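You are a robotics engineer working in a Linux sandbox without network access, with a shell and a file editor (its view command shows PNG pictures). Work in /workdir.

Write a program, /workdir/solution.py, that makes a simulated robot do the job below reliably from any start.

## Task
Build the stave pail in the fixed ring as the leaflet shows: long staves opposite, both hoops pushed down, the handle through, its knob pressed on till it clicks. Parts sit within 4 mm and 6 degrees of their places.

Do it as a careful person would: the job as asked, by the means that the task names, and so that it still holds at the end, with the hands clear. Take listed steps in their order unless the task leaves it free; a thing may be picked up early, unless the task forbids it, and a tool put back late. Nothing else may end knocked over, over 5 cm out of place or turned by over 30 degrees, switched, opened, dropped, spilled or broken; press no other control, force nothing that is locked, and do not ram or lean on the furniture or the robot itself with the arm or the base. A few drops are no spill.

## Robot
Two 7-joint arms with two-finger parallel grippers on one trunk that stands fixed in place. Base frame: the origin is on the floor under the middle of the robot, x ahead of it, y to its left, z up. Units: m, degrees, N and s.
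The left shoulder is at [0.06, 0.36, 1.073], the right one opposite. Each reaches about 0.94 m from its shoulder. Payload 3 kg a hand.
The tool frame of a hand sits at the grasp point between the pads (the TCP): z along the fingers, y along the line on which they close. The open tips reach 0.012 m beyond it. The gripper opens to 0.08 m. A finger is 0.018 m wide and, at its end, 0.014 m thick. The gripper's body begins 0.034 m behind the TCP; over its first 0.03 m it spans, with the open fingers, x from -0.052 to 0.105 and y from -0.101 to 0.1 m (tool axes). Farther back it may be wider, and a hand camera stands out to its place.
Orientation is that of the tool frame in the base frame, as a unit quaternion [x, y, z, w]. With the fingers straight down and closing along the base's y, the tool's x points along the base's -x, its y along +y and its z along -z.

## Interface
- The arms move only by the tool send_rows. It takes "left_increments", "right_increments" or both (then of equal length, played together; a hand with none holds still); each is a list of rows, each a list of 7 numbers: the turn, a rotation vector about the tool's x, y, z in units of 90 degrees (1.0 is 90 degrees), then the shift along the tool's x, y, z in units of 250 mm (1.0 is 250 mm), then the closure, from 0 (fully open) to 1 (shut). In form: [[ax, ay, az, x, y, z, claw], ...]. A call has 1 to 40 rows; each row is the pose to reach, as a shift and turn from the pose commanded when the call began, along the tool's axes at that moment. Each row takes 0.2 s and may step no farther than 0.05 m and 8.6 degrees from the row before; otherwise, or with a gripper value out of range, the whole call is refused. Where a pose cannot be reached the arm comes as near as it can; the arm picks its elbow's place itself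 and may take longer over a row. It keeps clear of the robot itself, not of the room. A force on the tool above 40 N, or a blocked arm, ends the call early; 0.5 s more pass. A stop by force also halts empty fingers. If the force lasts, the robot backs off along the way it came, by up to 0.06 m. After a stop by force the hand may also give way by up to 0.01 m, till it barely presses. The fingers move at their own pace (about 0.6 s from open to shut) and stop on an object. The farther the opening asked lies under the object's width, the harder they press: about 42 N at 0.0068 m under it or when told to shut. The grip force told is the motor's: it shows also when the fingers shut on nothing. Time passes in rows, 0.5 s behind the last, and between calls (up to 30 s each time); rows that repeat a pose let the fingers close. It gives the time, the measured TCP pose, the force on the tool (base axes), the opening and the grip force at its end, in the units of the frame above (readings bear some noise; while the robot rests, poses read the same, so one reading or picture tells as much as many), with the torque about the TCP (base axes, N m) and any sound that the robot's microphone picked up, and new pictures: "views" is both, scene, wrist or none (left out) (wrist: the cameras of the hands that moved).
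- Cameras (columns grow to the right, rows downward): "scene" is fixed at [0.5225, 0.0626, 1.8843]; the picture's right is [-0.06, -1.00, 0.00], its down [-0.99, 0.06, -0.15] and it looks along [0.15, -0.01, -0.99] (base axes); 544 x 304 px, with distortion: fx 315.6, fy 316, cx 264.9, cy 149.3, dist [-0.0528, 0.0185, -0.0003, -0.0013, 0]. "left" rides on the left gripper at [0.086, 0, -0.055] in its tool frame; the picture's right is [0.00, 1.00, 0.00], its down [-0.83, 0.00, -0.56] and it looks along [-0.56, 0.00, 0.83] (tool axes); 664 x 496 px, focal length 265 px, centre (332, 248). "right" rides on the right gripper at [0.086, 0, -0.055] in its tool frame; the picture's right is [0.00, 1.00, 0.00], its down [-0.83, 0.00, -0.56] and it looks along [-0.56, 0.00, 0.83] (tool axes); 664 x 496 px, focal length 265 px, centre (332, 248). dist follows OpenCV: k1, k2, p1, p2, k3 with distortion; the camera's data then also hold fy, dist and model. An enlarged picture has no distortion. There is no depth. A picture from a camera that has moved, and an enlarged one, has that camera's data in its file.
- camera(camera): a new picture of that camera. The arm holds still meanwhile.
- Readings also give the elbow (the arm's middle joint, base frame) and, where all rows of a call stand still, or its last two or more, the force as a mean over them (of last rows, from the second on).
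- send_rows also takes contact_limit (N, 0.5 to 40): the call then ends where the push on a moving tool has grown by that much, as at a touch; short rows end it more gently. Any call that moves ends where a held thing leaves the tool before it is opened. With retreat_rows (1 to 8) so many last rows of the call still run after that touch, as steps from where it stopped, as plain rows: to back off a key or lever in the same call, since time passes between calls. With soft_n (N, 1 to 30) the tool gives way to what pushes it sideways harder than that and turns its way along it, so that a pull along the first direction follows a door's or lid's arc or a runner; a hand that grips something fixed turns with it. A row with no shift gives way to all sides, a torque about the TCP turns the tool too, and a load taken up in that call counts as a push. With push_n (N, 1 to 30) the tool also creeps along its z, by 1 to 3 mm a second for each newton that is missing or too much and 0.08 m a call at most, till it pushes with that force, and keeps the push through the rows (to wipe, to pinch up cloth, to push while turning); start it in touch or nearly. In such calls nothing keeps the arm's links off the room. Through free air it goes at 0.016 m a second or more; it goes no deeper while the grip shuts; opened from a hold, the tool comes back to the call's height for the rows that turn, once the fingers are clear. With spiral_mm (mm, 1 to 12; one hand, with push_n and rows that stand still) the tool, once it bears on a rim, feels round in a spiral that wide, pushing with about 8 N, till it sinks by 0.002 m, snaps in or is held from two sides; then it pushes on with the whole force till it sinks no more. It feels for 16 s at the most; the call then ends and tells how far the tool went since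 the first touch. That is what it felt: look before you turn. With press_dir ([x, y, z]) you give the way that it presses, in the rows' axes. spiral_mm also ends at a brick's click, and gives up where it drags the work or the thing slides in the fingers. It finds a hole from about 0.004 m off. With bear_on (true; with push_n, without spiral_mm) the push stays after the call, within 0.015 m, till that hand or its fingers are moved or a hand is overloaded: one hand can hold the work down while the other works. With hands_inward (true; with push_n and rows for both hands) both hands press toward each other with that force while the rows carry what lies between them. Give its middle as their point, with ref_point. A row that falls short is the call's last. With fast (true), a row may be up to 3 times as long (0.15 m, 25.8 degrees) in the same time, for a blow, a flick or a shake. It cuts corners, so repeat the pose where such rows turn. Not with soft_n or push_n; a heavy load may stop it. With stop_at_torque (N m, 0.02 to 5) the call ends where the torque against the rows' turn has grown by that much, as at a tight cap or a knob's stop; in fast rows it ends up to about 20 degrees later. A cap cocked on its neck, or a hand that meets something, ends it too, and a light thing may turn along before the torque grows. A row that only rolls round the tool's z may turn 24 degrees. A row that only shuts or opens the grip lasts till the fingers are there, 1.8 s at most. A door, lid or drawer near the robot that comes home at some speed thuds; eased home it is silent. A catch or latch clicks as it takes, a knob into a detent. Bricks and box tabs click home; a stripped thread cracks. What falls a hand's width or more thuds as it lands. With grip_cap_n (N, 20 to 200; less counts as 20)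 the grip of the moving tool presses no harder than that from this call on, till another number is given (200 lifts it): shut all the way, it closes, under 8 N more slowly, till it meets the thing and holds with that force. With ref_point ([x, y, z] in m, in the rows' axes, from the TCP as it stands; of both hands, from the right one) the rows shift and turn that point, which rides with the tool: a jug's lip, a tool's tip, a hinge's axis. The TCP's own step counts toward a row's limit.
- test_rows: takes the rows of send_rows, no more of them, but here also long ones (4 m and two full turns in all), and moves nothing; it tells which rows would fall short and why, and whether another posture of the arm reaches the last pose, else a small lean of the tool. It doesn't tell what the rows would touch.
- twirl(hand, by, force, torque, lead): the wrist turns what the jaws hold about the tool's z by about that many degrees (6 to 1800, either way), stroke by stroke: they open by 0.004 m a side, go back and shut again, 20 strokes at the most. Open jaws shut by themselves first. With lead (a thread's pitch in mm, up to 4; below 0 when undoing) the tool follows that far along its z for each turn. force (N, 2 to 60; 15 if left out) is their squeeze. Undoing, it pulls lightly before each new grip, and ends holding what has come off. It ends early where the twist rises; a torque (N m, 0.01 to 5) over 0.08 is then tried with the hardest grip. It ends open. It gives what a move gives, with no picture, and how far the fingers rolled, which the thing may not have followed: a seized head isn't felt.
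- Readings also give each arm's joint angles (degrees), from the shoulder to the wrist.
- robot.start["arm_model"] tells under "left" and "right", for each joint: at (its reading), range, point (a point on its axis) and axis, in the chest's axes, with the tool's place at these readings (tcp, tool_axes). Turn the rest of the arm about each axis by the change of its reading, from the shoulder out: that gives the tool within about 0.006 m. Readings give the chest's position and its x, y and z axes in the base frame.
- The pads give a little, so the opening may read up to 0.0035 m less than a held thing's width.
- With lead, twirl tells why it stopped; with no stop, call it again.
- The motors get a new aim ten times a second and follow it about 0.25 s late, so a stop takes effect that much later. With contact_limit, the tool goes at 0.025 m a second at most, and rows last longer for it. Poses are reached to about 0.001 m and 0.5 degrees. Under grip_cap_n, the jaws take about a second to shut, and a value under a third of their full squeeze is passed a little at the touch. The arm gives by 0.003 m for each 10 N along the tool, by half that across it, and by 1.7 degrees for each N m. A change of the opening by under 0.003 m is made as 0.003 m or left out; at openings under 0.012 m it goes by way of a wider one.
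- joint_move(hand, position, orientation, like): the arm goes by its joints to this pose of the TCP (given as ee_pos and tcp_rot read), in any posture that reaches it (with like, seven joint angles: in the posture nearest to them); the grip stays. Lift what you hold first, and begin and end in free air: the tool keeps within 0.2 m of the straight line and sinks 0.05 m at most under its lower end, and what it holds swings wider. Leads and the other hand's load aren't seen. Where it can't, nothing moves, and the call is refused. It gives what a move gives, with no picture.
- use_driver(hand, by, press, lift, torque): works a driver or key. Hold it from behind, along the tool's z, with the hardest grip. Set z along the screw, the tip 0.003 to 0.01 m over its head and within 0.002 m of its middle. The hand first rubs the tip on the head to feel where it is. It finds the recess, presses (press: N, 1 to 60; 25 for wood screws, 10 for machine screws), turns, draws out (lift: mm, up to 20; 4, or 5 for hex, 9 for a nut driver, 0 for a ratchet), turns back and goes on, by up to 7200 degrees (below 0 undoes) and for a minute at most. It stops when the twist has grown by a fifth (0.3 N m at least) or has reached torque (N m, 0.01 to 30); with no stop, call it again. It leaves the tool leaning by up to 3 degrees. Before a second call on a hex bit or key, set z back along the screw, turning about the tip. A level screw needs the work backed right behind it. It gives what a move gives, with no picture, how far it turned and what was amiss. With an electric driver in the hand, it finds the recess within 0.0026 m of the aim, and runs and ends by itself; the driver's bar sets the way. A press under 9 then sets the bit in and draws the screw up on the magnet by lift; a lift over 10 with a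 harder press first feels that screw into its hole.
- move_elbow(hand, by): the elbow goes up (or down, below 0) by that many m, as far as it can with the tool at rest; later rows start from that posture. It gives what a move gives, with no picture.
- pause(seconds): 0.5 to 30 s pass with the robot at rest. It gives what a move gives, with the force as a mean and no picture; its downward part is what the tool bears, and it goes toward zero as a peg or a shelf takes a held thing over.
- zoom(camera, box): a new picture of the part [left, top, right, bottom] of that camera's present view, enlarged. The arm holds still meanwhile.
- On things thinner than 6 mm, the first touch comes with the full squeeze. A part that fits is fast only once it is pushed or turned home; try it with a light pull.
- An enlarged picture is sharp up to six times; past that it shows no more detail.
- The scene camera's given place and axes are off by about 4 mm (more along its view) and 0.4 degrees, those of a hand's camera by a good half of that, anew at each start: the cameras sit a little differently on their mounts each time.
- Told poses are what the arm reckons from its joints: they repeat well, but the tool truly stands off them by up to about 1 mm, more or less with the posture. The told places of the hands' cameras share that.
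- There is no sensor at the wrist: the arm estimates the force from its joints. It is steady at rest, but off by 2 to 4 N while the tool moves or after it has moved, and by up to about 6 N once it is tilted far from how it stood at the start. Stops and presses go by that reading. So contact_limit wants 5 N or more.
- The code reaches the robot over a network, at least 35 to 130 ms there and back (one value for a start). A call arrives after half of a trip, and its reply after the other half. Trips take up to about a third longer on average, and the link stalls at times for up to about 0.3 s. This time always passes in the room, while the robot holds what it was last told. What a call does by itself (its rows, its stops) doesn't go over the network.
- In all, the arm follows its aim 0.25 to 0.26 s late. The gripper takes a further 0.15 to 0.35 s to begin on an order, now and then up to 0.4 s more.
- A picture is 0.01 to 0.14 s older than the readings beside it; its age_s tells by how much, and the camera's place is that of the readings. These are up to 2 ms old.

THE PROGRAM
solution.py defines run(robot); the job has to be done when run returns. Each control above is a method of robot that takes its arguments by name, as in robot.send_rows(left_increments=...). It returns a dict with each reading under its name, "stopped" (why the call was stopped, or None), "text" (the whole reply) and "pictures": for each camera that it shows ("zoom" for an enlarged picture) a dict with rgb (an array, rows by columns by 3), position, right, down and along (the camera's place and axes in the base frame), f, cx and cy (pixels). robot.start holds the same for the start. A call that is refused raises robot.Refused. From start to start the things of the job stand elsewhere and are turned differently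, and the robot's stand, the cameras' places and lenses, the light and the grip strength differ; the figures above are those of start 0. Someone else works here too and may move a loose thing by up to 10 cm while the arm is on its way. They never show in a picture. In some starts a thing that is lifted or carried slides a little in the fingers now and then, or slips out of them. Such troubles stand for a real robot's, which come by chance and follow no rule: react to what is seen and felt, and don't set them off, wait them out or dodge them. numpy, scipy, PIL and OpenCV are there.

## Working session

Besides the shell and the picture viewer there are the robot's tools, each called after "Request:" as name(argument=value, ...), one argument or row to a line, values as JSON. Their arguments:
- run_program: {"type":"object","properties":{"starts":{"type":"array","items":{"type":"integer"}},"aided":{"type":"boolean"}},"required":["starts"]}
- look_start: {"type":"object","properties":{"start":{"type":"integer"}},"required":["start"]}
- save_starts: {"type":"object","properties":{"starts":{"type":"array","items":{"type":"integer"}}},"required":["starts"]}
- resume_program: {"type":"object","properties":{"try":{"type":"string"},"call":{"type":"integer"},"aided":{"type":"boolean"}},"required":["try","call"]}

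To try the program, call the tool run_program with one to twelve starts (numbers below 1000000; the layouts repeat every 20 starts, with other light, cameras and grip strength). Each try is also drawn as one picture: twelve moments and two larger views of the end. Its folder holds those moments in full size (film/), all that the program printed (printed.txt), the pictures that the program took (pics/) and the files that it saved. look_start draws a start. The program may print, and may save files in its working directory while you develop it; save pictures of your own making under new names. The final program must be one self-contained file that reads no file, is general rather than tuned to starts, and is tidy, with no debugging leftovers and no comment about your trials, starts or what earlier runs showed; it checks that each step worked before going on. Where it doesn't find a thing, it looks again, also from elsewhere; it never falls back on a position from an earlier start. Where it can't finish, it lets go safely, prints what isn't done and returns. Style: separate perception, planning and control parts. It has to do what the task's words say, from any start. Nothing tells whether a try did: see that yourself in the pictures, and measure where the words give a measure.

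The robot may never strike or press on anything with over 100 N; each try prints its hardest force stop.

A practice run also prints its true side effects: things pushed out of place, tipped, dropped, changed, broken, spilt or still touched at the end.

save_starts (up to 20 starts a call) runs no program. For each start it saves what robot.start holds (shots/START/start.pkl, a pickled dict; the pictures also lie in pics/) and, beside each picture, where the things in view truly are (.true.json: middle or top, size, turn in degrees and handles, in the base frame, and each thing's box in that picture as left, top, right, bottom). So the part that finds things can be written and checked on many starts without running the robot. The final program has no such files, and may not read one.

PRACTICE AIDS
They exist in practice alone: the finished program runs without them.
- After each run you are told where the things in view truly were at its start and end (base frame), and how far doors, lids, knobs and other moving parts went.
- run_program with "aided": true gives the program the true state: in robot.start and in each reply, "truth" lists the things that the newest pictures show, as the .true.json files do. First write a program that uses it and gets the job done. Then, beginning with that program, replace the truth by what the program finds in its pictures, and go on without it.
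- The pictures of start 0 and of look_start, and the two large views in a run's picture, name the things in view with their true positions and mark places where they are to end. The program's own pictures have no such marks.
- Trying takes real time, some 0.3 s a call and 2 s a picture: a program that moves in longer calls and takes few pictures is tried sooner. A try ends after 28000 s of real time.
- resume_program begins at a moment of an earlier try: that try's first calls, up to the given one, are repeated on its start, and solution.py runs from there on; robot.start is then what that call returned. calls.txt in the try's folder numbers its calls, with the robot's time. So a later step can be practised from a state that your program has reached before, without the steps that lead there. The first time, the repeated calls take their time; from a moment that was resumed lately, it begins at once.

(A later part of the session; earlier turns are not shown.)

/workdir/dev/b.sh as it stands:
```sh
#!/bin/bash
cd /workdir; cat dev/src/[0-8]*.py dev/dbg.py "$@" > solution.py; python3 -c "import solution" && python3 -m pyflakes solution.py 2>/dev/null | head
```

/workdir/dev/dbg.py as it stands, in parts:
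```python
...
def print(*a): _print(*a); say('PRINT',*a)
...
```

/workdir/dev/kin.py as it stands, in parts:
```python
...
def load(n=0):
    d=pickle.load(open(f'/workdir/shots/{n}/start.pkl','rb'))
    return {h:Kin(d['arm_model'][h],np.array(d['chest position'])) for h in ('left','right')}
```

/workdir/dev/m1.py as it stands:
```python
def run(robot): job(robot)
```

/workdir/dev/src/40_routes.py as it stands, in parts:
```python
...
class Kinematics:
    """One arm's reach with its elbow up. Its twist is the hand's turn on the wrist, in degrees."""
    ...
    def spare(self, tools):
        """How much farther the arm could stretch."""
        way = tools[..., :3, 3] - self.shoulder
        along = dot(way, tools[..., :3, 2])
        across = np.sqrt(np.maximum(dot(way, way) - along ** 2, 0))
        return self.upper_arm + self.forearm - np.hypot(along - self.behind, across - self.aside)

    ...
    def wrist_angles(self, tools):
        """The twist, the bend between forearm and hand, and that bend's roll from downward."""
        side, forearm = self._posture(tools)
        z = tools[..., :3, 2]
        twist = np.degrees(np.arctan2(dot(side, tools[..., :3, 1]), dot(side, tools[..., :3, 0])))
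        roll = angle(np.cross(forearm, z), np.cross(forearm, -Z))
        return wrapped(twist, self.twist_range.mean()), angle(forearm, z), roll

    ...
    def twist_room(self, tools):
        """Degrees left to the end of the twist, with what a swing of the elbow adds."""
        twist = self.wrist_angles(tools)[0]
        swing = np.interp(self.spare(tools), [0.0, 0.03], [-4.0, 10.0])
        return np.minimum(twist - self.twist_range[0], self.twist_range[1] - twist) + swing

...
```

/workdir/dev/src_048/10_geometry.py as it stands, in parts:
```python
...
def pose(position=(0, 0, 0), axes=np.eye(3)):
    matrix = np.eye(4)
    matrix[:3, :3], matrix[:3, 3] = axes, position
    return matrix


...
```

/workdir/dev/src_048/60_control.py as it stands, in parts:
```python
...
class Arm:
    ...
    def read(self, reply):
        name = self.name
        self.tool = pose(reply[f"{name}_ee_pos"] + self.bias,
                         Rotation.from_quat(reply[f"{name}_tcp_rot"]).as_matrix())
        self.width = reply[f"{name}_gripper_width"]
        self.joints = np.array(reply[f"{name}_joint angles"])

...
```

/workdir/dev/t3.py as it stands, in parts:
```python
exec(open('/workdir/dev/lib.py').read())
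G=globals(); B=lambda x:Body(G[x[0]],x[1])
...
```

```bash
cd /workdir; grep -v "reg l\|held HAN" runs/050_start5/dbg.txt | cut -c1-150
```

```text
[705] ######## step 4 setting the staves straight
[710] seated -90 lean -0.8 sway 0.2 foot [2.  0.2 0.5] sup 0.80 vs truth [-0.2 -1.8  0.4] tilt 0/0.8
[710] seated -54 lean -0.1 sway -1.0 foot [ 0.4 -1.2 -0.2] sup 0.60 vs truth [ 0.4 -0.   0.3] tilt 0/1.0
[710]    -> l-90 r71 z0 t0 | s18 r74 z0 t0 | s-18 r74 z0 t0 | s-161 r74 z0 t0 | s163 r73 z0 t0 | l91 r72 z0 t0 | s54 r74 z0 t0 | s-126 r74 z0 t0 | s12
[710]    => l-90 r71 z0 t0 | s18 r74 z0 t0 | s-18 r74 z0 t0 | s-161 r74 z0 t0 | s163 r73 z0 t0 | l91 r72 z0 t0 | s54 r74 z0 t0 | s-126 r74 z0 t0 | s12
[710] STATE 4
[710] ######## step 5 putting the handle through
[739] footprints HANDLE [(644, 134, 758), (564, -125, 758), (566, 608, 758)]
[749] resting HANDLE [644.3 134.5 758.4] sup 0.93 vs truth [-0.1 -0.1  0.3] tilt 90/89.9
[755] resting HANDLE [644.4 134.4 758.3] sup 0.89 vs truth [-0.  -0.2  0.3] tilt 90/89.6
[770] reg r [ 0.2  0.2 -0.2] 0.81 0.83
[776] reg r [ 0.3  0.1 -0.2] 0.84 0.83
[782] reg r [ 0.2  0.3 -0. ] 0.83 0.83
[788] reg r [ 0.3  0.2 -0.1] 0.85 0.84
[794] reg r [ 0.3  0.1 -0.1] 0.88 0.84
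[800] reg r [ 0.1  0.2 -0.1] 0.82 0.83
[806] reg r [-0.4  0.5  0.1] 0.79 0.84
[812] reg r [-0.8  0.6  0.3] 0.75 0.81
[818] reg r [-0.6  0.5  0.2] 0.82 0.84
[824] reg r [-0.4  0.4  0.1] 0.83 0.83
[829] reg r [-0.4  0.3  0.1] 0.82 0.85
[835] reg r [-0.4  0.4  0.2] 0.89 0.83
[841] reg r [-0.1  0.   0.1] 0.91 0.86
[847] reg r [-0.   0.2  0.1] 0.90 0.90
[853] reg r [ 0.2  0.1 -0. ] 0.91 0.89
[853]    => l-90 r72 z0 t0 | s18 r74 z0 t0 | s-18 r74 z0 t0 | s-161 r74 z0 t0 | s163 r73 z0 t0 | l90 r71 z0 t0 | s54 r74 z0 t0 | s-126 r74 z0 t0 | s12
[853] STATE 5
[853] ######## step 6 pressing the knob on
[858] footprints KNOB [(602, 10, 750), (646, 76, 751), (646, 184, 751)]
[868] resting KNOB [603.4   9.5 750.2] sup 0.80 vs truth [-0.  -0.1  0.1] tilt 0/0.3
[874] resting KNOB [603.2   9.7 750.7] sup 0.81 vs truth [-0.2  0.1  0.7] tilt 0/0.1
[878] held KNO shift [ 0.3 -1.8  0.5] turn [ 0.2  0.3 -0. ] sup 0.83 vs truth [-0.1  0.5  0.5] tilt 0/0.3
[887] held KNO shift [-0.1  1.  -1.9] turn [ 0.2  0.4 -0. ] sup 0.80 vs truth [-0.4  0.1  0.9] tilt 90/90.5
[887] reg r [ 0.3  0.1 -0.4] 0.75
[892] held KNO shift [ 0.1  0.  -0.2] turn [-0.1  0.  -0.1] sup 0.78 vs truth [-0.6 -0.3  1. ] tilt 89/90.2
[892] reg r [ 0.3  0.1 -0.3] 0.76
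[896]    both [809.1 190.5 920.4] [812.4  -4.6 918.7] [-1.3 -0.4  1.9] [0.9 6.1 4.5]
[897]    both [809.1 190.5 920.4] [812.6  -3.3 918.7] [-1.2 -0.4  1.9] [0.5 6.4 4.8]
[898]    both [809.6 189.6 921.3] [812.5  -1.  918.3] [-1.8 -0.3  2.2] [1.3 6.8 4.6]
[899]    both [809.5 190.8 920.3] [812.5   0.1 918.1] [-0.5 -0.6  2.7] [0.6 6.7 4.6]
[900]    both [809.6 190.9 920.5] [812.4   2.1 919. ] [-1.   0.5  2.7] [0.7 6.6 4.6]
[901]    both [809.5 190.4 921.3] [812.1   2.6 918.8] [-0.2 -0.1  2.5] [1.8 5.9 7. ]
[902]    both [809.7 189.5 920.9] [812.4   4.5 918.5] [1.1 0.7 2.7] [0.3 6.2 5.7]
[903]    both [809.4 190.4 920.9] [812.1   6.3 918.3] [ 1.8 -2.2  2.2] [0.1 6.5 5.2]
[904]    both [809.5 190.2 920.8] [812.1   8.  918.8] [ 1.3 -2.   2.3] [0.  5.7 6.1]
[905]    both [809.5 190.3 920.8] [812.4   9.4 918.9] [ 1.3 -1.9  2.1] [0.  5.9 6.3]
[906]    both [809.7 191.1 920.9] [812.5  10.2 918.8] [ 1.2 -0.7  2.3] [0.  4.8 6.9]
[907]    both [809.5 191.7 921.3] [812.6  11.1 918.6] [1.2 1.5 2.3] [-0.1  3.1  7.8]
[908]    both [809.6 191.6 920.9] [812.5  11.1 918.8] [-0.1  4.7  3.3] [0.5 1.1 6.6]
[909]    both [809.7 191.6 920.9] [812.9  11.2 918.7] [-1.1  7.9  3.4] [-0.4 -1.3  8. ]
[910]    both [809.3 191.2 920.8] [813.1  11.  918.8] [-0.7 10.4  2.4] [-0.8 -3.7  8.6]
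[911]    both [809.5 190.8 921. ] [813.2  10.5 918.6] [-1.2 13.2  2.1] [-0.4 -6.1  8.3]
[912]    both [809.8 190.6 921. ] [812.7  11.  918.4] [-1.5 13.   0.4] [ 0.2 -7.   8.4]
[913]    both [809.6 190.7 921. ] [812.7  11.  918.5] [-1.5 15.5  0.4] [ 0.  -9.5  8.7]
[914]     heard: snap
[914]    both [809.4 190.4 920.9] [812.8  12.  918.9] [-0.4 15.6  1.6] [ -1.1 -10.6   9.6]
[915]    both [809.2 190.6 921. ] [812.3  12.2 918.9] [0.2 2.8 1.7] [0.  5.3 8. ]
[919]    => l-89 r72 z0 t0 | s18 r74 z0 t0 | s-18 r74 z0 t0 | s-161 r74 z0 t0 | s163 r73 z0 t0 | l90 r72 z0 t0 | s54 r74 z0 t0 | s-126 r74 z0 t0 | s12
[919] STATE 6
[919] ######## step 7 checking the staves
[929] seated -18 lean -0.3 sway 0.1 foot [0.5 1.1 0. ] sup 0.54 vs truth [0.5 1.  0.5] tilt 0/0.4
[929]    -> l-89 r72 z0 t0 | s18 r74 z0 t0 | s-18 r74 z0 t0 | s-161 r74 z0 t0 | s163 r73 z0 t0 | l90 r72 z0 t0 | s54 r74 z0 t0 | s-126 r74 z0 t0 | s12
[929]    => l-89 r72 z0 t0 | s18 r74 z0 t0 | s-18 r74 z0 t0 | s-161 r74 z0 t0 | s163 r73 z0 t0 | l90 r72 z0 t0 | s54 r74 z0 t0 | s-126 r74 z0 t0 | s12
[929] STATE 7
[929] ######## step 8 checking the handle
[940] reg r [0.2 0.5 0.7] 0.79 0.87
[940]    => l-89 r72 z0 t0 | s18 r74 z0 t0 | s-18 r74 z0 t0 | s-161 r74 z0 t0 | s163 r73 z0 t0 | l90 r72 z0 t0 | s54 r74 z0 t0 | s-126 r74 z0 t0 | s12
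[940] STATE 8
```

```bash
cd /workdir; cp -r dev/src dev/src_050; dev/b.sh dev/m1.py
```

```text
(no output)
```

Request:
run_program(
  starts=[20,22,29,31,32,36],
  aided=true,
)

```text
start 20: the program ran to its end; ended at 155 s after 108 calls; force stops 0; side effects: none; picture: runs/051_start20/film.png
truly, at the start (base frame, m): long stave middle [0.854, -0.263, 0.843], turned -180.0 degrees; short stave middle [0.785, -0.18, 0.81], turned -180.0 degrees; short stave middle [0.785, -0.097, 0.81], turned -180.0 degrees; short stave middle [0.717, -0.263, 0.81], turned -180.0 degrees; short stave middle [0.717, -0.18, 0.81], turned -180.0 degrees; long stave middle [0.854, -0.097, 0.843], turned -180.0 degrees; short stave middle [0.717, -0.097, 0.81], turned -180.0 degrees; short stave middle [0.649, -0.263, 0.81], turned -180.0 degrees; short stave middle [0.649, -0.18, 0.81], turned -180.0 degrees; short stave middle [0.649, -0.097, 0.81], turned -180.0 degrees; broad hoop middle [0.87, 0.335, 0.749], turned -90.0 degrees; narrow hoop middle [0.761, 0.514, 0.746], turned -86.0 degrees; pail handle middle [0.644, 0.134, 0.758], turned 0.0 degrees; handle knob middle [0.674, -0.003, 0.75], turned 25.0 degrees
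truly, at the end (base frame, m): long stave middle [0.83, -0.133, 0.778], turned -23.0 degrees; short stave middle [0.784, -0.194, 0.81], turned 180.0 degrees; short stave middle [0.79, -0.095, 0.811], turned -180.0 degrees; short stave middle [0.717, -0.263, 0.81], turned -180.0 degrees; short stave middle [0.717, -0.18, 0.81], turned -180.0 degrees; long stave middle [0.854, 0.032, 0.778], turned -76.0 degrees; short stave middle [0.717, -0.097, 0.81], turned -180.0 degrees; short stave middle [0.649, -0.263, 0.81], turned -180.0 degrees; short stave middle [0.649, -0.18, 0.81], turned -180.0 degrees; short stave middle [0.649, -0.097, 0.81], turned -180.0 degrees; broad hoop middle [0.87, 0.335, 0.749], turned -90.0 degrees; narrow hoop middle [0.761, 0.514, 0.746], turned -86.0 degrees; pail handle middle [0.644, 0.134, 0.758], turned 0.0 degrees; handle knob middle [0.674, -0.003, 0.75], turned 25.0 degrees
GAVE UP 1 it slipped out of the fingers
real 118

start 22: the program ran to its end; ended at 280 s after 181 calls; force stops 0; side effects: none; picture: runs/051_start22/film.png
truly, at the start (base frame, m): long stave middle [0.854, -0.263, 0.843], turned -180.0 degrees; short stave middle [0.785, -0.18, 0.81], turned -180.0 degrees; short stave middle [0.785, -0.097, 0.81], turned -180.0 degrees; short stave middle [0.717, -0.263, 0.81], turned -180.0 degrees; short stave middle [0.717, -0.18, 0.81], turned -180.0 degrees; long stave middle [0.854, -0.097, 0.843], turned -180.0 degrees; short stave middle [0.717, -0.097, 0.81], turned -180.0 degrees; short stave middle [0.649, -0.263, 0.81], turned -180.0 degrees; short stave middle [0.649, -0.18, 0.81], turned -180.0 degrees; short stave middle [0.649, -0.097, 0.81], turned -180.0 degrees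; broad hoop middle [0.882, 0.308, 0.749], turned -89.0 degrees; narrow hoop middle [0.685, 0.489, 0.746], turned -94.0 degrees; pail handle middle [0.644, 0.134, 0.758], turned 0.0 degrees; handle knob middle [0.639, -0.006, 0.75], turned -2.0 degrees; pail bottom middle [0.81, 0.1, 0.761], turned -90.0 degrees
truly, at the end (base frame, m): long stave middle [0.81, 0.12, 0.776], turned -90.0 degrees; short stave middle [0.785, -0.18, 0.81], turned -180.0 degrees; short stave middle [0.785, -0.097, 0.81], turned -180.0 degrees; short stave middle [0.717, -0.263, 0.81], turned -180.0 degrees; short stave middle [0.717, -0.18, 0.81], turned -180.0 degrees; long stave middle [0.854, -0.097, 0.843], turned -180.0 degrees; short stave middle [0.717, -0.097, 0.81], turned -180.0 degrees; short stave middle [0.649, -0.263, 0.81], turned -180.0 degrees; short stave middle [0.649, -0.18, 0.81], turned -180.0 degrees; short stave middle [0.649, -0.097, 0.81], turned -180.0 degrees; broad hoop middle [0.882, 0.308, 0.749], turned -89.0 degrees; narrow hoop middle [0.685, 0.489, 0.746], turned -94.0 degrees; pail handle middle [0.644, 0.134, 0.758], turned 0.0 degrees; handle knob middle [0.639, -0.006, 0.75], turned -2.0 degrees
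A stave leans; setting it upright
GAVE UP 1 a stave does not stand in the groove
real 235

start 29: the program ran to its end; ended at 620 s after 398 calls; force stops 0; side effects: pail stave6 is still touched; picture: runs/051_start29/film.png
truly, at the start (base frame, m): long stave middle [0.854, -0.263, 0.843], turned -180.0 degrees; short stave middle [0.785, -0.18, 0.81], turned -180.0 degrees; short stave middle [0.785, -0.097, 0.81], turned -180.0 degrees; short stave middle [0.717, -0.263, 0.81], turned -180.0 degrees; short stave middle [0.717, -0.18, 0.81], turned -180.0 degrees; long stave middle [0.854, -0.097, 0.843], turned -180.0 degrees; short stave middle [0.717, -0.097, 0.81], turned -180.0 degrees; short stave middle [0.649, -0.263, 0.81], turned -180.0 degrees; short stave middle [0.649, -0.18, 0.81], turned -180.0 degrees; short stave middle [0.649, -0.097, 0.81], turned -180.0 degrees; broad hoop middle [0.918, 0.333, 0.749], turned -102.0 degrees; narrow hoop middle [0.693, 0.497, 0.746], turned -110.0 degrees; pail handle middle [0.644, 0.134, 0.758], turned 0.0 degrees; handle knob middle [0.63, -0.021, 0.75], turned 0.0 degrees; pail bottom middle [0.81, 0.1, 0.761], turned -90.0 degrees
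truly, at the end (base frame, m): long stave middle [0.809, 0.028, 0.85], turned -91.0 degrees; short stave middle [0.879, 0.124, 0.817], turned 20.0 degrees; short stave middle [0.88, 0.078, 0.817], turned -18.0 degrees; short stave middle [0.717, -0.263, 0.81], turned -180.0 degrees; short stave middle [0.717, -0.18, 0.81], turned -180.0 degrees; long stave middle [0.81, 0.157, 0.849], turned 90.0 degrees; short stave middle [0.852, 0.168, 0.844], turned 54.0 degrees; short stave middle [0.649, -0.263, 0.81], turned -180.0 degrees; short stave middle [0.649, -0.18, 0.81], turned -180.0 degrees; short stave middle [0.852, 0.039, 0.817], turned -56.0 degrees; broad hoop middle [0.918, 0.333, 0.749], turned -102.0 degrees; narrow hoop middle [0.693, 0.497, 0.746], turned -110.0 degrees; pail handle middle [0.644, 0.134, 0.758], turned 0.0 degrees; handle knob middle [0.63, -0.021, 0.75], turned 0.0 degrees; pail bottom middle [0.81, 0.1, 0.761], turned -90.0 degrees; leaflet middle [1.161, 0.042, 0.873], turned -82.0 degrees
Seating a stave: the left arm fell short
GAVE UP 1 there is no free way for the hand
real 585
The left hand could not be taken clear: there is no free way for the hand

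start 31: the program ran to its end; ended at 1463 s after 984 calls; force stops 0; side effects: none; picture: runs/051_start31/film.png
truly, at the start (base frame, m): long stave middle [0.854, -0.263, 0.843], turned -180.0 degrees; short stave middle [0.785, -0.18, 0.81], turned -180.0 degrees; short stave middle [0.785, -0.097, 0.81], turned -180.0 degrees; short stave middle [0.717, -0.263, 0.81], turned -180.0 degrees; short stave middle [0.717, -0.18, 0.81], turned -180.0 degrees; long stave middle [0.854, -0.097, 0.843], turned -180.0 degrees; short stave middle [0.717, -0.097, 0.81], turned -180.0 degrees; short stave middle [0.649, -0.263, 0.81], turned -180.0 degrees; short stave middle [0.649, -0.18, 0.81], turned -180.0 degrees; short stave middle [0.649, -0.097, 0.81], turned -180.0 degrees; broad hoop middle [0.875, 0.31, 0.749], turned -92.0 degrees; narrow hoop middle [0.686, 0.383, 0.746], turned -88.0 degrees; pail handle middle [0.644, 0.134, 0.758], turned 0.0 degrees; handle knob middle [0.726, -0.018, 0.75], turned 6.0 degrees; pail bottom middle [0.81, 0.1, 0.761], turned -90.0 degrees
truly, at the end (base frame, m): long stave middle [0.812, 0.028, 0.85], turned -90.0 degrees; short stave middle [0.88, 0.123, 0.817], turned 18.0 degrees; short stave middle [0.881, 0.078, 0.817], turned -17.0 degrees; short stave middle [0.741, 0.077, 0.817], turned -162.0 degrees; short stave middle [0.74, 0.122, 0.817], turned 162.0 degrees; long stave middle [0.81, 0.171, 0.85], turned 90.0 degrees; short stave middle [0.853, 0.159, 0.817], turned 54.0 degrees; short stave middle [0.768, 0.04, 0.817], turned -126.0 degrees; short stave middle [0.767, 0.159, 0.817], turned 126.0 degrees; short stave middle [0.855, 0.041, 0.817], turned -54.0 degrees;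 broad hoop middle [0.811, 0.1, 0.792], turned -102.0 degrees; narrow hoop middle [0.811, 0.1, 0.853], turned 14.0 degrees; pail handle middle [0.811, 0.103, 0.919], turned 1.0 degrees; handle knob middle [0.812, 0.015, 0.919], turned -179.0 degrees
The stave stands 10 mm high; trying again
Taking a stave: it slipped out of the fingers
A stave leans; setting it upright
real 1658

start 32: the program ran to its end; ended at 1465 s after 974 calls; force stops 0; side effects: none; picture: runs/051_start32/film.png
truly, at the start (base frame, m): long stave middle [0.854, -0.263, 0.843], turned -180.0 degrees; short stave middle [0.785, -0.18, 0.81], turned -180.0 degrees; short stave middle [0.785, -0.097, 0.81], turned -180.0 degrees; short stave middle [0.717, -0.263, 0.81], turned -180.0 degrees; short stave middle [0.717, -0.18, 0.81], turned -180.0 degrees; long stave middle [0.854, -0.097, 0.843], turned -180.0 degrees; short stave middle [0.717, -0.097, 0.81], turned -180.0 degrees; short stave middle [0.649, -0.263, 0.81], turned -180.0 degrees; short stave middle [0.649, -0.18, 0.81], turned -180.0 degrees; short stave middle [0.649, -0.097, 0.81], turned -180.0 degrees; broad hoop middle [0.895, 0.377, 0.749], turned -80.0 degrees; narrow hoop middle [0.683, 0.435, 0.746], turned -88.0 degrees; pail handle middle [0.644, 0.134, 0.758], turned 0.0 degrees; handle knob middle [0.636, 0.015, 0.75], turned 14.0 degrees; pail bottom middle [0.81, 0.1, 0.761], turned -90.0 degrees
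truly, at the end (base frame, m): long stave middle [0.81, 0.028, 0.85], turned -90.0 degrees; short stave middle [0.88, 0.122, 0.817], turned 18.0 degrees; short stave middle [0.88, 0.077, 0.817], turned -18.0 degrees; short stave middle [0.741, 0.077, 0.817], turned -162.0 degrees; short stave middle [0.741, 0.123, 0.817], turned 162.0 degrees; long stave middle [0.811, 0.171, 0.85], turned 90.0 degrees; short stave middle [0.854, 0.159, 0.818], turned 54.0 degrees; short stave middle [0.767, 0.041, 0.817], turned -126.0 degrees; short stave middle [0.768, 0.16, 0.817], turned 126.0 degrees; short stave middle [0.853, 0.041, 0.817], turned -54.0 degrees; broad hoop middle [0.81, 0.1, 0.792], turned -101.0 degrees; narrow hoop middle [0.81, 0.101, 0.853], turned 133.0 degrees; pail handle middle [0.81, 0.102, 0.919], turned 0.0 degrees; handle knob middle [0.81, 0.015, 0.919], turned 0.0 degrees
A stave leans; setting it upright
real 1415

start 36: the program ran to its end; ended at 1387 s after 975 calls; force stops 0; side effects: none; picture: runs/051_start36/film.png
truly, at the start (base frame, m): long stave middle [0.854, -0.263, 0.843], turned -180.0 degrees; short stave middle [0.785, -0.18, 0.81], turned -180.0 degrees; short stave middle [0.785, -0.097, 0.81], turned -180.0 degrees; short stave middle [0.717, -0.263, 0.81], turned -180.0 degrees; short stave middle [0.717, -0.18, 0.81], turned -180.0 degrees; long stave middle [0.854, -0.097, 0.843], turned -180.0 degrees; short stave middle [0.717, -0.097, 0.81], turned -180.0 degrees; short stave middle [0.649, -0.263, 0.81], turned -180.0 degrees; short stave middle [0.649, -0.18, 0.81], turned -180.0 degrees; short stave middle [0.649, -0.097, 0.81], turned -180.0 degrees; broad hoop middle [0.883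, 0.339, 0.749], turned -89.0 degrees; narrow hoop middle [0.692, 0.448, 0.746], turned -91.0 degrees; pail handle middle [0.644, 0.134, 0.758], turned 0.0 degrees; handle knob middle [0.632, -0.026, 0.75], turned 18.0 degrees; pail bottom middle [0.81, 0.1, 0.761], turned -90.0 degrees
truly, at the end (base frame, m): long stave middle [0.81, 0.029, 0.85], turned -90.0 degrees; short stave middle [0.88, 0.122, 0.817], turned 19.0 degrees; short stave middle [0.88, 0.077, 0.817], turned -18.0 degrees; short stave middle [0.74, 0.077, 0.817], turned -162.0 degrees; short stave middle [0.74, 0.123, 0.817], turned 162.0 degrees; long stave middle [0.811, 0.172, 0.85], turned 90.0 degrees; short stave middle [0.854, 0.159, 0.817], turned 54.0 degrees; short stave middle [0.767, 0.041, 0.817], turned -126.0 degrees; short stave middle [0.768, 0.16, 0.817], turned 126.0 degrees; short stave middle [0.853, 0.041, 0.817], turned -55.0 degrees; broad hoop middle [0.81, 0.101, 0.792], turned -109.0 degrees; narrow hoop middle [0.81, 0.1, 0.853], turned 110.0 degrees; pail handle middle [0.81, 0.103, 0.919], turned -1.0 degrees; handle knob middle [0.809, 0.015, 0.919], turned -1.0 degrees
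The knob has not clicked; trying again
real 1457
```

```bash
cd /workdir; cat runs/051_start20/dbg.txt | cut -c1-200; tail -22 runs/051_start20/calls.txt | cut -c1-200
```

```text
[0] ######## step 0 finding the parts
[9] footprints RING_DISC [(806, 98, 775), (772, 112, 835), (742, 112, 865)]
[9] footprints RACK [(748, -175, 760)]
[92] footprints RACK [(748, -181, 755)]
[92] rack [ 748.  -182.   755.2] 648,-264:0.84 648,-181:0.87 716,-181:0.87 648,-98:0.83 716,-264:0.82 716,-98:0.85 784,-98:0.68 784,-181:0.70 854,-264:0.71 853,-98:0.74
[92] survey [809.8  99.4 754.7] [-1.  -1.   0.6]
[92]    => 
[92] STATE 0
[92] ######## step 1 standing the staves in the ring
[92] === seat -90
[99] racked lean 0.1 sway -0.1 foot [-0.2  0.3  0.2] sup 0.88 vs truth [-0.1 -0.6  0.1] tilt 0/0.1
[103] held LON shift [ 0.  -0.2 -0.6] turn [-0.   0.3 -0.4] sup 0.87 vs truth [-0.6 -1.6  0. ] tilt 0/0.3
[104]     heard: thud
[104]     STOP stopped in row 10 (right hand): the held thing left the tool; the comm [-0.1, 0.5, 0.3] [-0.3, 1.1, -1.5]
[104] PRINT GAVE UP 1 it slipped out of the fingers
[104] Traceback (most recent call last):
  File "solution.py", line 2492, in job
    steps[k][1]()
    ~~~~~~~~~~~^^
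  File "solution.py", line 1836, in run
    arm = self.seat(self.shop.pail @ pose(axes=turn(Z, degrees)), choose)
  File "solution.py", line 2484, in seat2
    def seat2(s,place,choose): say('=== seat',round(azimuth(place[:3,0]))); return seat(s,place,choose)
                                                                                   ~~~~^^^^^^^^^^^^^^^^
  File "solution.py", line 1877, in seat
    self.lower(arm, lambda: plan_descent(shop.router(arm), arm.load, place, plan, seated))
    ~~~~~~~~~~^^^^^^^^^^^^^^^^^^^^^^^^^^^^^^^^^^^^^^^^^^^^^^^^^^^^^^^^^^^^^^^^^^^^^^^^^^^^
  File "solution.py", line 1956, in lower
    self.shop.travel(arm, arm.holding(plan_way()[0]))
    ~~~~~~~~~~~~~~~~^^^^^^^^^^^^^^^^^^^^^^^^^^^^^^^^^
  File "solution.py", line 1613, in travel
    arm.follow(self.router(arm).route(arm.tool, arm.twist, goal))
    ~~~~~~~~~~^^^^^^^^^^^^^^^^^^^^^^^^^^^^^^^^^^^^^^^^^^^^^^^^^^^
  File "solution.py", line 1497, in follow
    stop = self._send(part)["stopped"]
           ~~~~~~~~~~^^^^^^
  File "solution.py", line 1476, in _send
    raise Slipped("it slipped out of the fingers")
<run_path>.Slipped: it slipped out of the fingers

[104] STATE fail
87 117.0 s send_rows
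88 118.0 s send_rows
89 118.9 s send_rows
90 119.9 s send_rows
91 120.9 s send_rows
92 121.0 s zoom
93 125.2 s send_rows
94 130.5 s send_rows
95 134.1 s send_rows
96 135.1 s send_rows
97 136.1 s send_rows
98 137.0 s send_rows
99 137.1 s zoom
100 139.4 s send_rows
101 141.7 s send_rows
102 143.2 s send_rows
103 143.3 s zoom
104 146.8 s send_rows
105 151.6 s send_rows
106 152.6 s send_rows
107 153.6 s send_rows
108 154.5 s send_rows
```

View /workdir/runs/051_start20/film.png

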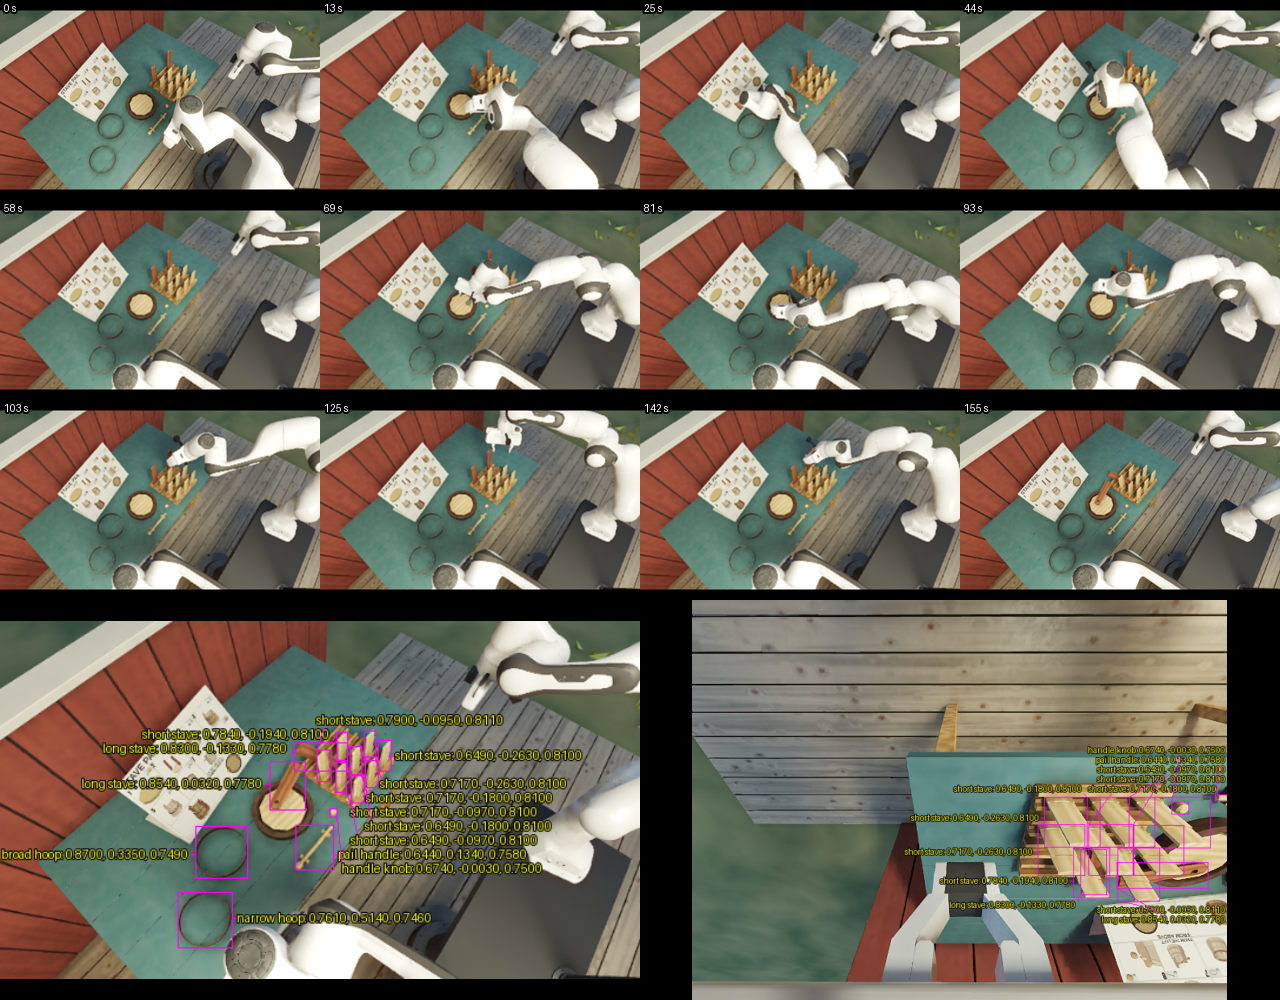

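```bash
cd /workdir; python3 - <<'E'
import pickle
S=pickle.load(open('runs/051_start20/state_fail.pkl','rb')); print(S['last']['text'][:900]); print(S['arms'][1][5])
E
ls runs/051_start20 runs/051_start20/film; cat runs/051_start22/dbg.txt | grep -v '^  ' | cut -c1-200; grep -h -A3 -B6 "left the tool" runs/051_start31/dbg.txt | cut -c1-200
```

```text
time: 146.8
left_ee_pos: [0.5002, 0.4503, 1.0495]
left_tcp_rot: [0.0, 1.0, 0.0, 0.001]
left_wrist_force: [-0.1, 0.5, 0.3]
left_torque: [0.02, 0.18, 0.03]
left_gripper_width: 0.08
left_grasp_force: 0.1
left_joint angles: [-17.0, -15.5, 5.2, 138.9, 1.7, 56.5, -12.9]
left_elbow: [0.0568, 0.3511, 1.3991]
right_ee_pos: [0.9197, -0.2122, 1.037]
right_tcp_rot: [0.845, -0.435, 0.299, -0.085]
right_wrist_force: [-0.3, 1.1, -1.5]
right_torque: [-0.04, -0.2, 0.02]
right_gripper_width: 0.0158
right_grasp_force: 0.1
right_joint angles: [5.8, 51.0, 9.5, 58.1, -30.9, 40.3, -97.8]
right_elbow: [0.3539, -0.3171, 1.208]
right joints allow a turn about the tool's z of: [240.0, -120.0]
chest position: [-0.0001, -0.0, 1.073]
chest axes: [[1.0, -0.0002, -0.0001], [0.0002, 1.0, 0.0], [0.0001, 0.0, 1.0]]
heard: thud
stopped in row 10 (right hand): the held thing left the tool; the commanded pose is now the meas
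[[ 6.81624972e-01  1.83383312e-03  7.31699415e-01  8.59096928e-01]
 [ 1.83383312e-03 -9.99998000e-01  7.97927389e-04 -2.64763761e-01]
 [ 7.31699415e-01  7.97927389e-04 -6.81626972e-01  9.16096210e-01]
 [ 0.00000000e+00  0.00000000e+00  0.00000000e+00  1.00000000e+00]]
runs/051_start20:
calls.txt
dbg.txt
film
film.png
log.pkl
pics
printed.txt
solution.py
state_0.pkl
state_fail.pkl

runs/051_start20/film:
00_0s.png
01_13s.png
02_25s.png
03_44s.png
04_58s.png
05_69s.png
06_81s.png
07_93s.png
08_103s.png
09_125s.png
10_142s.png
11_155s.png
[0] ######## step 0 finding the parts
[9] footprints RING_DISC [(806, 96, 775), (772, 98, 835), (744, 114, 865)]
[9] footprints RACK [(748, -177, 755)]
[90] footprints RACK [(748, -179, 755)]
[90] rack [ 748.  -180.   755.6] 648,-180:0.81 648,-263:0.78 716,-180:0.77 716,-262:0.80 648,-97:0.83 716,-97:0.79 784,-97:0.67 784,-179:0.62 854,-262:0.67 854,-97:0.65
[90] survey [809.9 100.5 755.1] [0.1 1.7 0.7]
[90]    => 
[90] STATE 0
[90] ######## step 1 standing the staves in the ring
[90] === seat -90
[96] racked lean -0.6 sway 0.1 foot [ 0.   0.7 -0.6] sup 0.73 vs truth [ 1.   0.1 -0.5] tilt 0/0.6
[100] held LON shift [-0.2 -1.1  1.3] turn [0.  0.2 0.6] sup 0.71 vs truth [ 1.   0.6 -0.3] tilt 1/0.4
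[105] held LON shift [ 0.8 -0.2 -1.4] turn [-0.3 -0.   0. ] sup 0.83 vs truth [ 0.4  1.5 -0.8] tilt 0/0.2
[107] held LON shift [ 0.1 -0.1  0.2] turn [-0.  -0.  -0.1] sup 0.83 vs truth [ 0.7  1.1 -0.8] tilt 0/0.4
[138] seated -90 lean -13.0 sway -0.3 foot [0.  0.4 0.9] sup 0.84 vs truth [ 1.   0.4 -1.9] tilt 13/13.0
[143] seated -90 lean -12.9 sway -0.2 foot [-0.2  0.5  1.8] sup 0.84 vs truth [ 0.7  0.4 -1. ] tilt 13/12.9
[149] seated -90 lean -12.8 sway -0.1 foot [-0.2  0.4  2. ] sup 0.85 vs truth [ 0.6  0.3 -0.7] tilt 13/12.8
[149] PRINT A stave leans; setting it upright
[166] seated NONE
[171] seated NONE
[176] seated NONE
[176] PRINT GAVE UP 1 a stave does not stand in the groove
[176] Traceback (most recent call last):
<run_path>.Trouble: a stave does not stand in the groove

[176] STATE fail
[294] === seat 18
[304] racked lean 0.1 sway 0.0 foot [-0.1  0.4  0.3] sup 0.84 vs truth [-0.3  0.2  0.9] tilt 0/0.1
[308] held SHO shift [0.6 0.7 0.4] turn [ 0.2 -0.1  0.2] sup 0.82 vs truth [-0.1  0.1  0.2] tilt 0/0.3
[313] held SHO shift [-0.2 -0.2 -0.2] turn [-0.1  0.1 -0.3] sup 0.77 vs truth [ 0.  -0.7 -0.1] tilt 0/0.0
[315] held SHO shift [-0.3 -0.2 -0.4] turn [ 0.1 -0.1  0.1] sup 0.81 vs truth [ 0.5 -0.2 -0.4] tilt 0/0.1
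[331] racked lean 0.1 sway 0.1 foot [0.8 0.6 0.2] sup 0.81 vs truth [-0.2 -0.2  0.7] tilt 0/0.1
[334]     STOP stopped in row 5 (left hand): the held thing left the tool; the comman [0.9, -3.3, 0.3] [0.4, 2.3, -0.7]
[334] PRINT Taking a stave: it slipped out of the fingers
[341] racked lean 9.4 sway -0.0 foot [  0.7 -11.4  -0.1] sup 0.50 vs truth [-15.1  13.1  -0.5] tilt 6/9.4
[348] racked lean -6.0 sway 0.0 foot [ 1.  13.   0.5] sup 0.80 vs truth [-0.7  0.1 -0.8] tilt 6/6.0
```

```bash
cd /workdir; cat runs/051_start29/dbg.txt | sed -n '/=== seat 18/,$p' | grep -v '^    [~^ ]' | cut -c1-220; grep -B12 -A12 "leans" runs/051_start31/dbg.txt runs/051_start32/dbg.txt -h | cut -c1-200
```

```text
[286] === seat 18
[296] racked lean 0.1 sway -0.0 foot [-0.3 -0.   0.3] sup 0.87 vs truth [-0.5 -0.1  0.9] tilt 0/0.1
[300] held SHO shift [ 0.  -0.2 -0.1] turn [-0.1 -0.2 -0.1] sup 0.81 vs truth [-0.3 -0.1  0.2] tilt 0/0.2
[305] held SHO shift [ 0.4  0.  -0.4] turn [-0.1  0.1 -0.1] sup 0.84 vs truth [-0.5 -0.4  0.5] tilt 0/0.1
[307] held SHO shift [-0.2 -0.2  1. ] turn [-0. -0.  0.] sup 0.83 vs truth [ 0.2 -0.2  0.2] tilt 0/0.2
[323] racked lean 0.0 sway 0.0 foot [0.5 0.1 0.3] sup 0.80 vs truth [-0.1 -0.   1. ] tilt 0/0.0
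[327] held SHO shift [0.1 1.1 0.3] turn [ 0.1 -0.1  0.5] sup 0.81 vs truth [-0.2  0.2  0.5] tilt 0/0.2
[333] held SHO shift [ 0.7 -0.4  0.2] turn [0.3 0.  0.2] sup 0.90 vs truth [-0.2 -0.4 -0.4] tilt 9/9.0
[335] held SHO shift [-0.3 -0.  -0.4] turn [-0.2 -0.   0.1] sup 0.78 vs truth [ 0.7 -0.7 -0.5] tilt 9/8.7
[347]    -> l-91 r72 z0 t0 | s19 r73 z0 t0 | s-17 r73 z0 t0 | l90 r72 z0 t0 | s-55 r74 z0 t0
[347] === seat 54
[356] racked lean 0.1 sway 0.0 foot [-0.  -0.1  0.3] sup 0.87 vs truth [-0.6  0.1  0.9] tilt 0/0.1
[360] held SHO shift [ 0.5  0.3 -0.5] turn [ 0.3 -0.2 -0.1] sup 0.83 vs truth [-0.1  0.2  0.6] tilt 0/0.2
[365] held SHO shift [-3.8 -0.2  0.1] turn [ 0.   2.2 -0. ] sup 0.84 vs truth [-0.2 -0.7  0.4] tilt 3/2.4
[367] held SHO shift [-0.  -0.   0.4] turn [-0.   0.3  0.1] sup 0.81 vs truth [-0.2  0.2  0.2] tilt 1/0.4
[383] racked lean 0.0 sway -0.0 foot [0.2 0.9 0.2] sup 0.81 vs truth [0.2 0.1 0.8] tilt 0/0.0
[387] held SHO shift [-0.3  0.6  0.1] turn [ 0.1 -0.3 -0.9] sup 0.78 vs truth [-0.2 -0.   0.6] tilt 0/0.3
[392] held SHO shift [0.8 0.2 0.1] turn [-0.   0.1 -0.2] sup 0.89 vs truth [ 0.2 -0.   0.5] tilt 6/6.1
[394] held SHO shift [ 2.2  0.  -0.4] turn [-0.1 -1.5 -0.6] sup 0.90 vs truth [0.  0.3 0.4] tilt 5/5.0
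[396]     left hand out of reach, approached as far as the arm can: row 1 (row 1: the arm is stretched; short by 0.003 m and 0.0 degrees)
[398]     left hand out of reach, approached as far as the arm can: row 3 (row 3: the arm is stretched; short by 0.004 m and 0.0 degrees)
[398] PRINT Seating a stave: the left arm fell short
[398] PRINT GAVE UP 1 there is no free way for the hand
[398] Traceback (most recent call last):
  File "solution.py", line 1877, in seat
    self.lower(arm, lambda: plan_descent(shop.router(arm), arm.load, place, plan, seated))
  File "solution.py", line 1965, in lower
    arm.feel(chained(arm.tool, steps[1:], 0.004))
  File "solution.py", line 1503, in feel
    return any(self._send(part, contact_limit=limit)["stopped"] for part in self._calls(list(poses)))
  File "solution.py", line 1503, in <genexpr>
    return any(self._send(part, contact_limit=limit)["stopped"] for part in self._calls(list(poses)))
  File "solution.py", line 1478, in _send
    raise Trouble(f"the {self.name} arm fell short")
<run_path>.Trouble: the left arm fell short

During handling of the above exception, another exception occurred:

Traceback (most recent call last):
  File "solution.py", line 2492, in job
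    steps[k][1]()
  File "solution.py", line 1836, in run
    arm = self.seat(self.shop.pail @ pose(axes=turn(Z, degrees)), choose)
  File "solution.py", line 2484, in seat2
    def seat2(s,place,choose): say('=== seat',round(azimuth(place[:3,0]))); return seat(s,place,choose)
  File "solution.py", line 1882, in seat
    self.put_in_rack(arm, stave.pose)
  File "solution.py", line 1939, in put_in_rack
    self.lower(arm, lambda: [leaning(place, 0, 0, (0.0005, 0, rise)) for rise in (0.06, 0.04, 0.002)])
  File "solution.py", line 1956, in lower
    self.shop.travel(arm, arm.holding(plan_way()[0]))
  File "solution.py", line 1613, in travel
    arm.follow(self.router(arm).route(arm.tool, arm.twist, goal))
  File "solution.py", line 1055, in route
    corners = [ends[0], *self._corners(*ends), ends[1]]
  File "solution.py", line 1050, in _corners
    raise NoWay("there is no free way for the hand")
<run_path>.NoWay: there is no free way for the hand

[398] STATE fail
[398] PRINT The left hand could not be taken clear: there is no free way for the hand
[483] held SHO shift [-3.5 -0.2 -1. ] turn [ 0.3  1.9 -0.3] sup 0.86 vs truth [ 0.3  0.3 -0.4] tilt 6/6.5
[485] held SHO shift [-0.  -0.1 -0.2] turn [-0.1  0.1  0.1] sup 0.85 vs truth [-0.1 -0.1  0.1] tilt 6/6.3
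[498]    -> l-89 r72 z0 t0 | s17 r73 z0 t0 | s-18 r74 z0 t0 | l90 r72 z0 t0 | s54 r73 z0 t0 | s-125 r73 z0 t0 | s126 r73 z0 t0 | s-54 r74 z0 t0
[498] === seat -162
[504] racked lean 0.0 sway -0.0 foot [0.1 0.1 0.1] sup 0.87 vs truth [-0.3  0.1  0.6] tilt 0/0.0
[508] held SHO shift [-0.4 -1.3  0.2] turn [-0.4  0.  -0.5] sup 0.71 vs truth [-0.1 -0.7 -0.4] tilt 0/0.5
[513] held SHO shift [ 0.6  0.5 -0.3] turn [-0.  -0.   0.2] sup 0.80 vs truth [ 0.6 -0.3 -0.5] tilt 5/5.2
[515] held SHO shift [0.1 0.2 0.1] turn [ 0.1 -0.   0.3] sup 0.85 vs truth [-0.1  0.1 -0.6] tilt 3/3.0
[526] seated 54 lean -0.4 sway -0.2 foot [-1.4 -0.9  2.5] sup 0.74 vs truth [-0.3 -1.2  3. ] tilt 0/0.4
[526] seated -162 lean 9.6 sway -2.7 foot [-1.  -0.8  4.1] sup 0.64 vs truth [-13.2  -7.1   3.7] tilt 6/10.0
[531] seated NONE
[537] seated -162 lean -6.4 sway -0.0 foot [-0.5 -1.6  0.1] sup 0.70 vs truth [-0.3  0.7 -1.3] tilt 6/6.4
[537] PRINT A stave leans; setting it upright
[555] seated -18 lean 0.3 sway 0.8 foot [ 0.7  2.2 -1.2] sup 0.69 vs truth [ 1.5  1.4 -1.7] tilt 0/0.8
[555] seated -162 lean 0.0 sway -0.0 foot [-0.8 -2.4  3.3] sup 0.84 vs truth [-0.   0.6  3.8] tilt 0/0.0
[560]    -> l-89 r72 z0 t0 | s17 r73 z0 t0 | s-18 r74 z0 t0 | s-163 r73 z0 t0 | l90 r72 z0 t0 | s54 r73 z0 t0 | s-125 r73 z0 t0 | s126 r73 z0 t0 | s-54 r74 z0 t0
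[560] === seat 162
[571] racked lean -0.0 sway -0.1 foot [0.2 0.1 0.1] sup 0.91 vs truth [-0.5  0.   0.6] tilt 0/0.1
[575] held SHO shift [-0.5 -1.   0.4] turn [-0.1  0.3 -0.3] sup 0.69 vs truth [-0.2  0.3 -0.4] tilt 0/0.4
[580] held SHO shift [ 0.1 -0.4 -0.7] turn [-0.1 -0.1  0.2] sup 0.79 vs truth [0.  0.4 0. ] tilt 10/10.4
[582] held SHO shift [-0.3  0.3 -0.5] turn [-0.   0.2  0.1] sup 0.87 vs truth [-0.2  0.6 -0.4] tilt 13/12.5
[594]    -> l-89 r72 z0 t0 | s17 r73 z0 t0 | s-18 r74 z0 t0 | s-162 r73 z0 t0 | s163 r73 z0 t0 | l90 r72 z0 t0 | s54 r73 z0 t0 | s-125 r73 z0 t0 | s126 r74 z0 t0 | s-54 r74 z0 t0
[594]    => l-89 r72 z0 t0 | s17 r73 z0 t0 | s-18 r74 z0 t0 | s-162 r73 z0 t0 | s163 r73 z0 t0 | l90 r72 z0 t0 | s54 r73 z0 t0 | s-125 r73 z0 t0 | s126 r74 z0 t0 | s-54 r74 z0 t0
[594] STATE 1
[594] ######## step 2 fitting the broad hoop
--
[101] held LON shift [-0.8 -1.2 -0.1] turn [-0.   0.3  0.4] sup 0.74 vs truth [ 0.6 -0.7 -0.5] tilt 0/0.4
[106] held LON shift [ 0.8  0.4 -0.3] turn [-0.5 -0.1 -0.3] sup 0.86 vs truth [-0.1 -0.1 -0. ] tilt 1/0.5
[108] held LON shift [ 0.1 -0.2  0. ] turn [ 0.1 -0.  -0.1] sup 0.87 vs truth [ 0.3 -0.2  0.1] tilt 0/0.1
[139]    -> l-91 r72 z0 t0
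[139] === seat 90
[150] racked lean -0.2 sway -0.1 foot [-0.4 -0.5  0. ] sup 0.80 vs truth [0.5 0.2 0. ] tilt 0/0.2
[154] held LON shift [2.  0.1 0.2] turn [-0.2 -0.2  0. ] sup 0.88 vs truth [0.7 0.2 1.4] tilt 0/0.2
[161] held LON shift [-0.2  0.4 -0.2] turn [ 0.   0.  -0.1] sup 0.92 vs truth [ 0.3 -0.9  1.7] tilt 0/0.3
[163] held LON shift [-0.3  0.1 -0. ] turn [ 0.  -0.1 -0.1] sup 0.89 vs truth [-0.2 -0.4  1.9] tilt 0/0.5
[194] seated -90 lean -7.4 sway -0.1 foot [0.3 0.5 0.2] sup 0.85 vs truth [ 1.7 -0.2 -1.4] tilt 8/7.4
[199] seated -90 lean -7.4 sway 0.0 foot [-0.6 -0.6  1.9] sup 0.85 vs truth [0.4 0.8 0.2] tilt 8/7.4
[204] seated -90 lean -7.4 sway -0.0 foot [-0.7 -0.7  2.2] sup 0.84 vs truth [0.4 0.9 0.5] tilt 8/7.4
[204] PRINT A stave leans; setting it upright
[217]    -> l-91 r71 z0 t0 | l90 r72 z0 t0
[217] === seat -54
[223] racked lean -0.0 sway 0.0 foot [ 0.1 -0.7  0.3] sup 0.86 vs truth [-0.7  0.   0.8] tilt 0/0.0
[227] held SHO shift [-0.1 -0.9  0. ] turn [-0.4 -0.3  0.8] sup 0.81 vs truth [ 0.1 -0.1  0.7] tilt 1/0.6
[232] held SHO shift [-0.7  0.1 -0.6] turn [-0.3  0.1  0. ] sup 0.91 vs truth [ 0.7  0.2 -0.1] tilt 10/9.6
[234] held SHO shift [0.4 0.2 0.1] turn [ 0.1 -0.   0.2] sup 0.81 vs truth [ 0.2 -0.3  0.8] tilt 8/7.4
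[246]    -> l-91 r72 z0 t0 | l90 r72 z0 t0 | s-54 r73 z0 t0
[246] === seat -18
[256] racked lean 0.1 sway 0.0 foot [-0.6  0.1  0.1] sup 0.88 vs truth [-0.4 -0.5  0.7] tilt 0/0.1
[260] held SHO shift [-0.2 -0.3 -0.3] turn [-0.1 -0.2  0.3] sup 0.80 vs truth [ 0.2 -0.3  0.4] tilt 0/0.2
[265] held SHO shift [ 0.1 -0.2  0.3] turn [ 0.   0.  -0.1] sup 0.80 vs truth [ 0.3 -0.3  0.4] tilt 0/0.1
[267] held SHO shift [-0.1  0.3 -0.5] turn [-0.  -0.1  0. ] sup 0.78 vs truth [-0.7  0.1  0.4] tilt 0/0.1
```

```bash
cd /workdir; python3 - <<'E'
exec(open('/workdir/dev/lib.py').read())
import re
S=pickle.load(open('runs/051_start29/state_fail.pkl','rb')); print(re.sub(r'right_.*\n','',S['last']['text'])[:1200])
K=Kinematics.__new__(Kinematics); K.__dict__=S['arms'][0][3]
np.set_printoptions(precision=4)
l=S['last']; T=pose(l['left_ee_pos'],Rotation.from_quat(l['left_tcp_rot']).as_matrix()); print(K.spare(T),K.wrist_angles(T),K.twist_room(T),K.twist_range,K.shoulder,K.upper_arm,K.forearm)
L=pickle.load(open('runs/051_start29/log.pkl','rb'))
for e in L[-3:]: T=e['views'][0]['tool']; print(e['fn'],T[:3,3],K.spare(T),K.wrist_angles(T),K.twist_room(T))
E
grep -h "out of reach" runs/04[89]*/dbg.txt runs/05*/dbg.txt | cut -c1-170; grep -h -B1 "left the tool" runs/*/dbg.txt | cut -c1-110
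```

```text
time: 619.9
left_ee_pos: [0.8582, 0.1602, 0.9093]
left_tcp_rot: [0.321, 0.946, -0.013, 0.043]
left_wrist_force: [1.8, 1.0, -0.5]
left_torque: [-0.04, 0.23, -0.17]
left_gripper_width: 0.0091
left_grasp_force: 31.0
left_joint angles: [14.9, 75.6, -5.8, 21.4, 7.7, 78.4, -25.0]
left_elbow: [0.3781, 0.2841, 1.072]
left hand out of reach, approached as far as the arm can: row 3 (row 3: the arm is stretched; short by 0.004 m and 0.0 degrees)
left joints allow a turn about the tool's z of: [180.0, -150.0]
chest position: [0.0003, -0.0002, 1.073]
chest axes: [[1.0, 0.0, -0.0001], [0.0, 1.0, 0.0], [0.0001, 0.0, 1.0]]
0.0007670928057122994 (np.float64(-24.348866386224387), np.float64(73.49628108796794), np.float64(2.0048895063115)) 139.6895109519428 [-209.0173  118.9827] [0.0602 0.3598 1.073 ] 0.32655359437617587 0.3927217972050953
refind_held [ 0.653  -0.0871  0.935 ] 0.042967630679326296 (np.float64(128.00494331406352), np.float64(71.0283151912565), np.float64(1.2862866277400546)) 0.9777246089891491
refind_held [0.8474 0.1652 1.0767] 0.005756515641935689 (np.float64(-23.14461543227435), np.float64(76.53181892437222), np.float64(0.741366568086643)) 140.81365732156368
refind_held [0.8606 0.1644 0.9155] 0.00396766388280545 (np.float64(-24.383309261063744), np.float64(69.36156346776264), np.float64(2.1948090960995357)) 141.21755366275897
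[396]     left hand out of reach, approached as far as the arm can: row 1 (row 1: the arm is stretched; short by 0.003 m and 0.0 degrees)
[398]     left hand out of reach, approached as far as the arm can: row 3 (row 3: the arm is stretched; short by 0.004 m and 0.0 degrees)
[104]     heard: thud
[104]     STOP stopped in row 10 (right hand): the held thing left the tool; the comm [-0.1, 0.5, 0.3] [-0.3, 
--
[331] racked lean 0.1 sway 0.1 foot [0.8 0.6 0.2] sup 0.81 vs truth [-0.2 -0.2  0.7] tilt 0/0.1
[334]     STOP stopped in row 5 (left hand): the held thing left the tool; the comman [0.9, -3.3, 0.3] [0.4, 2
```

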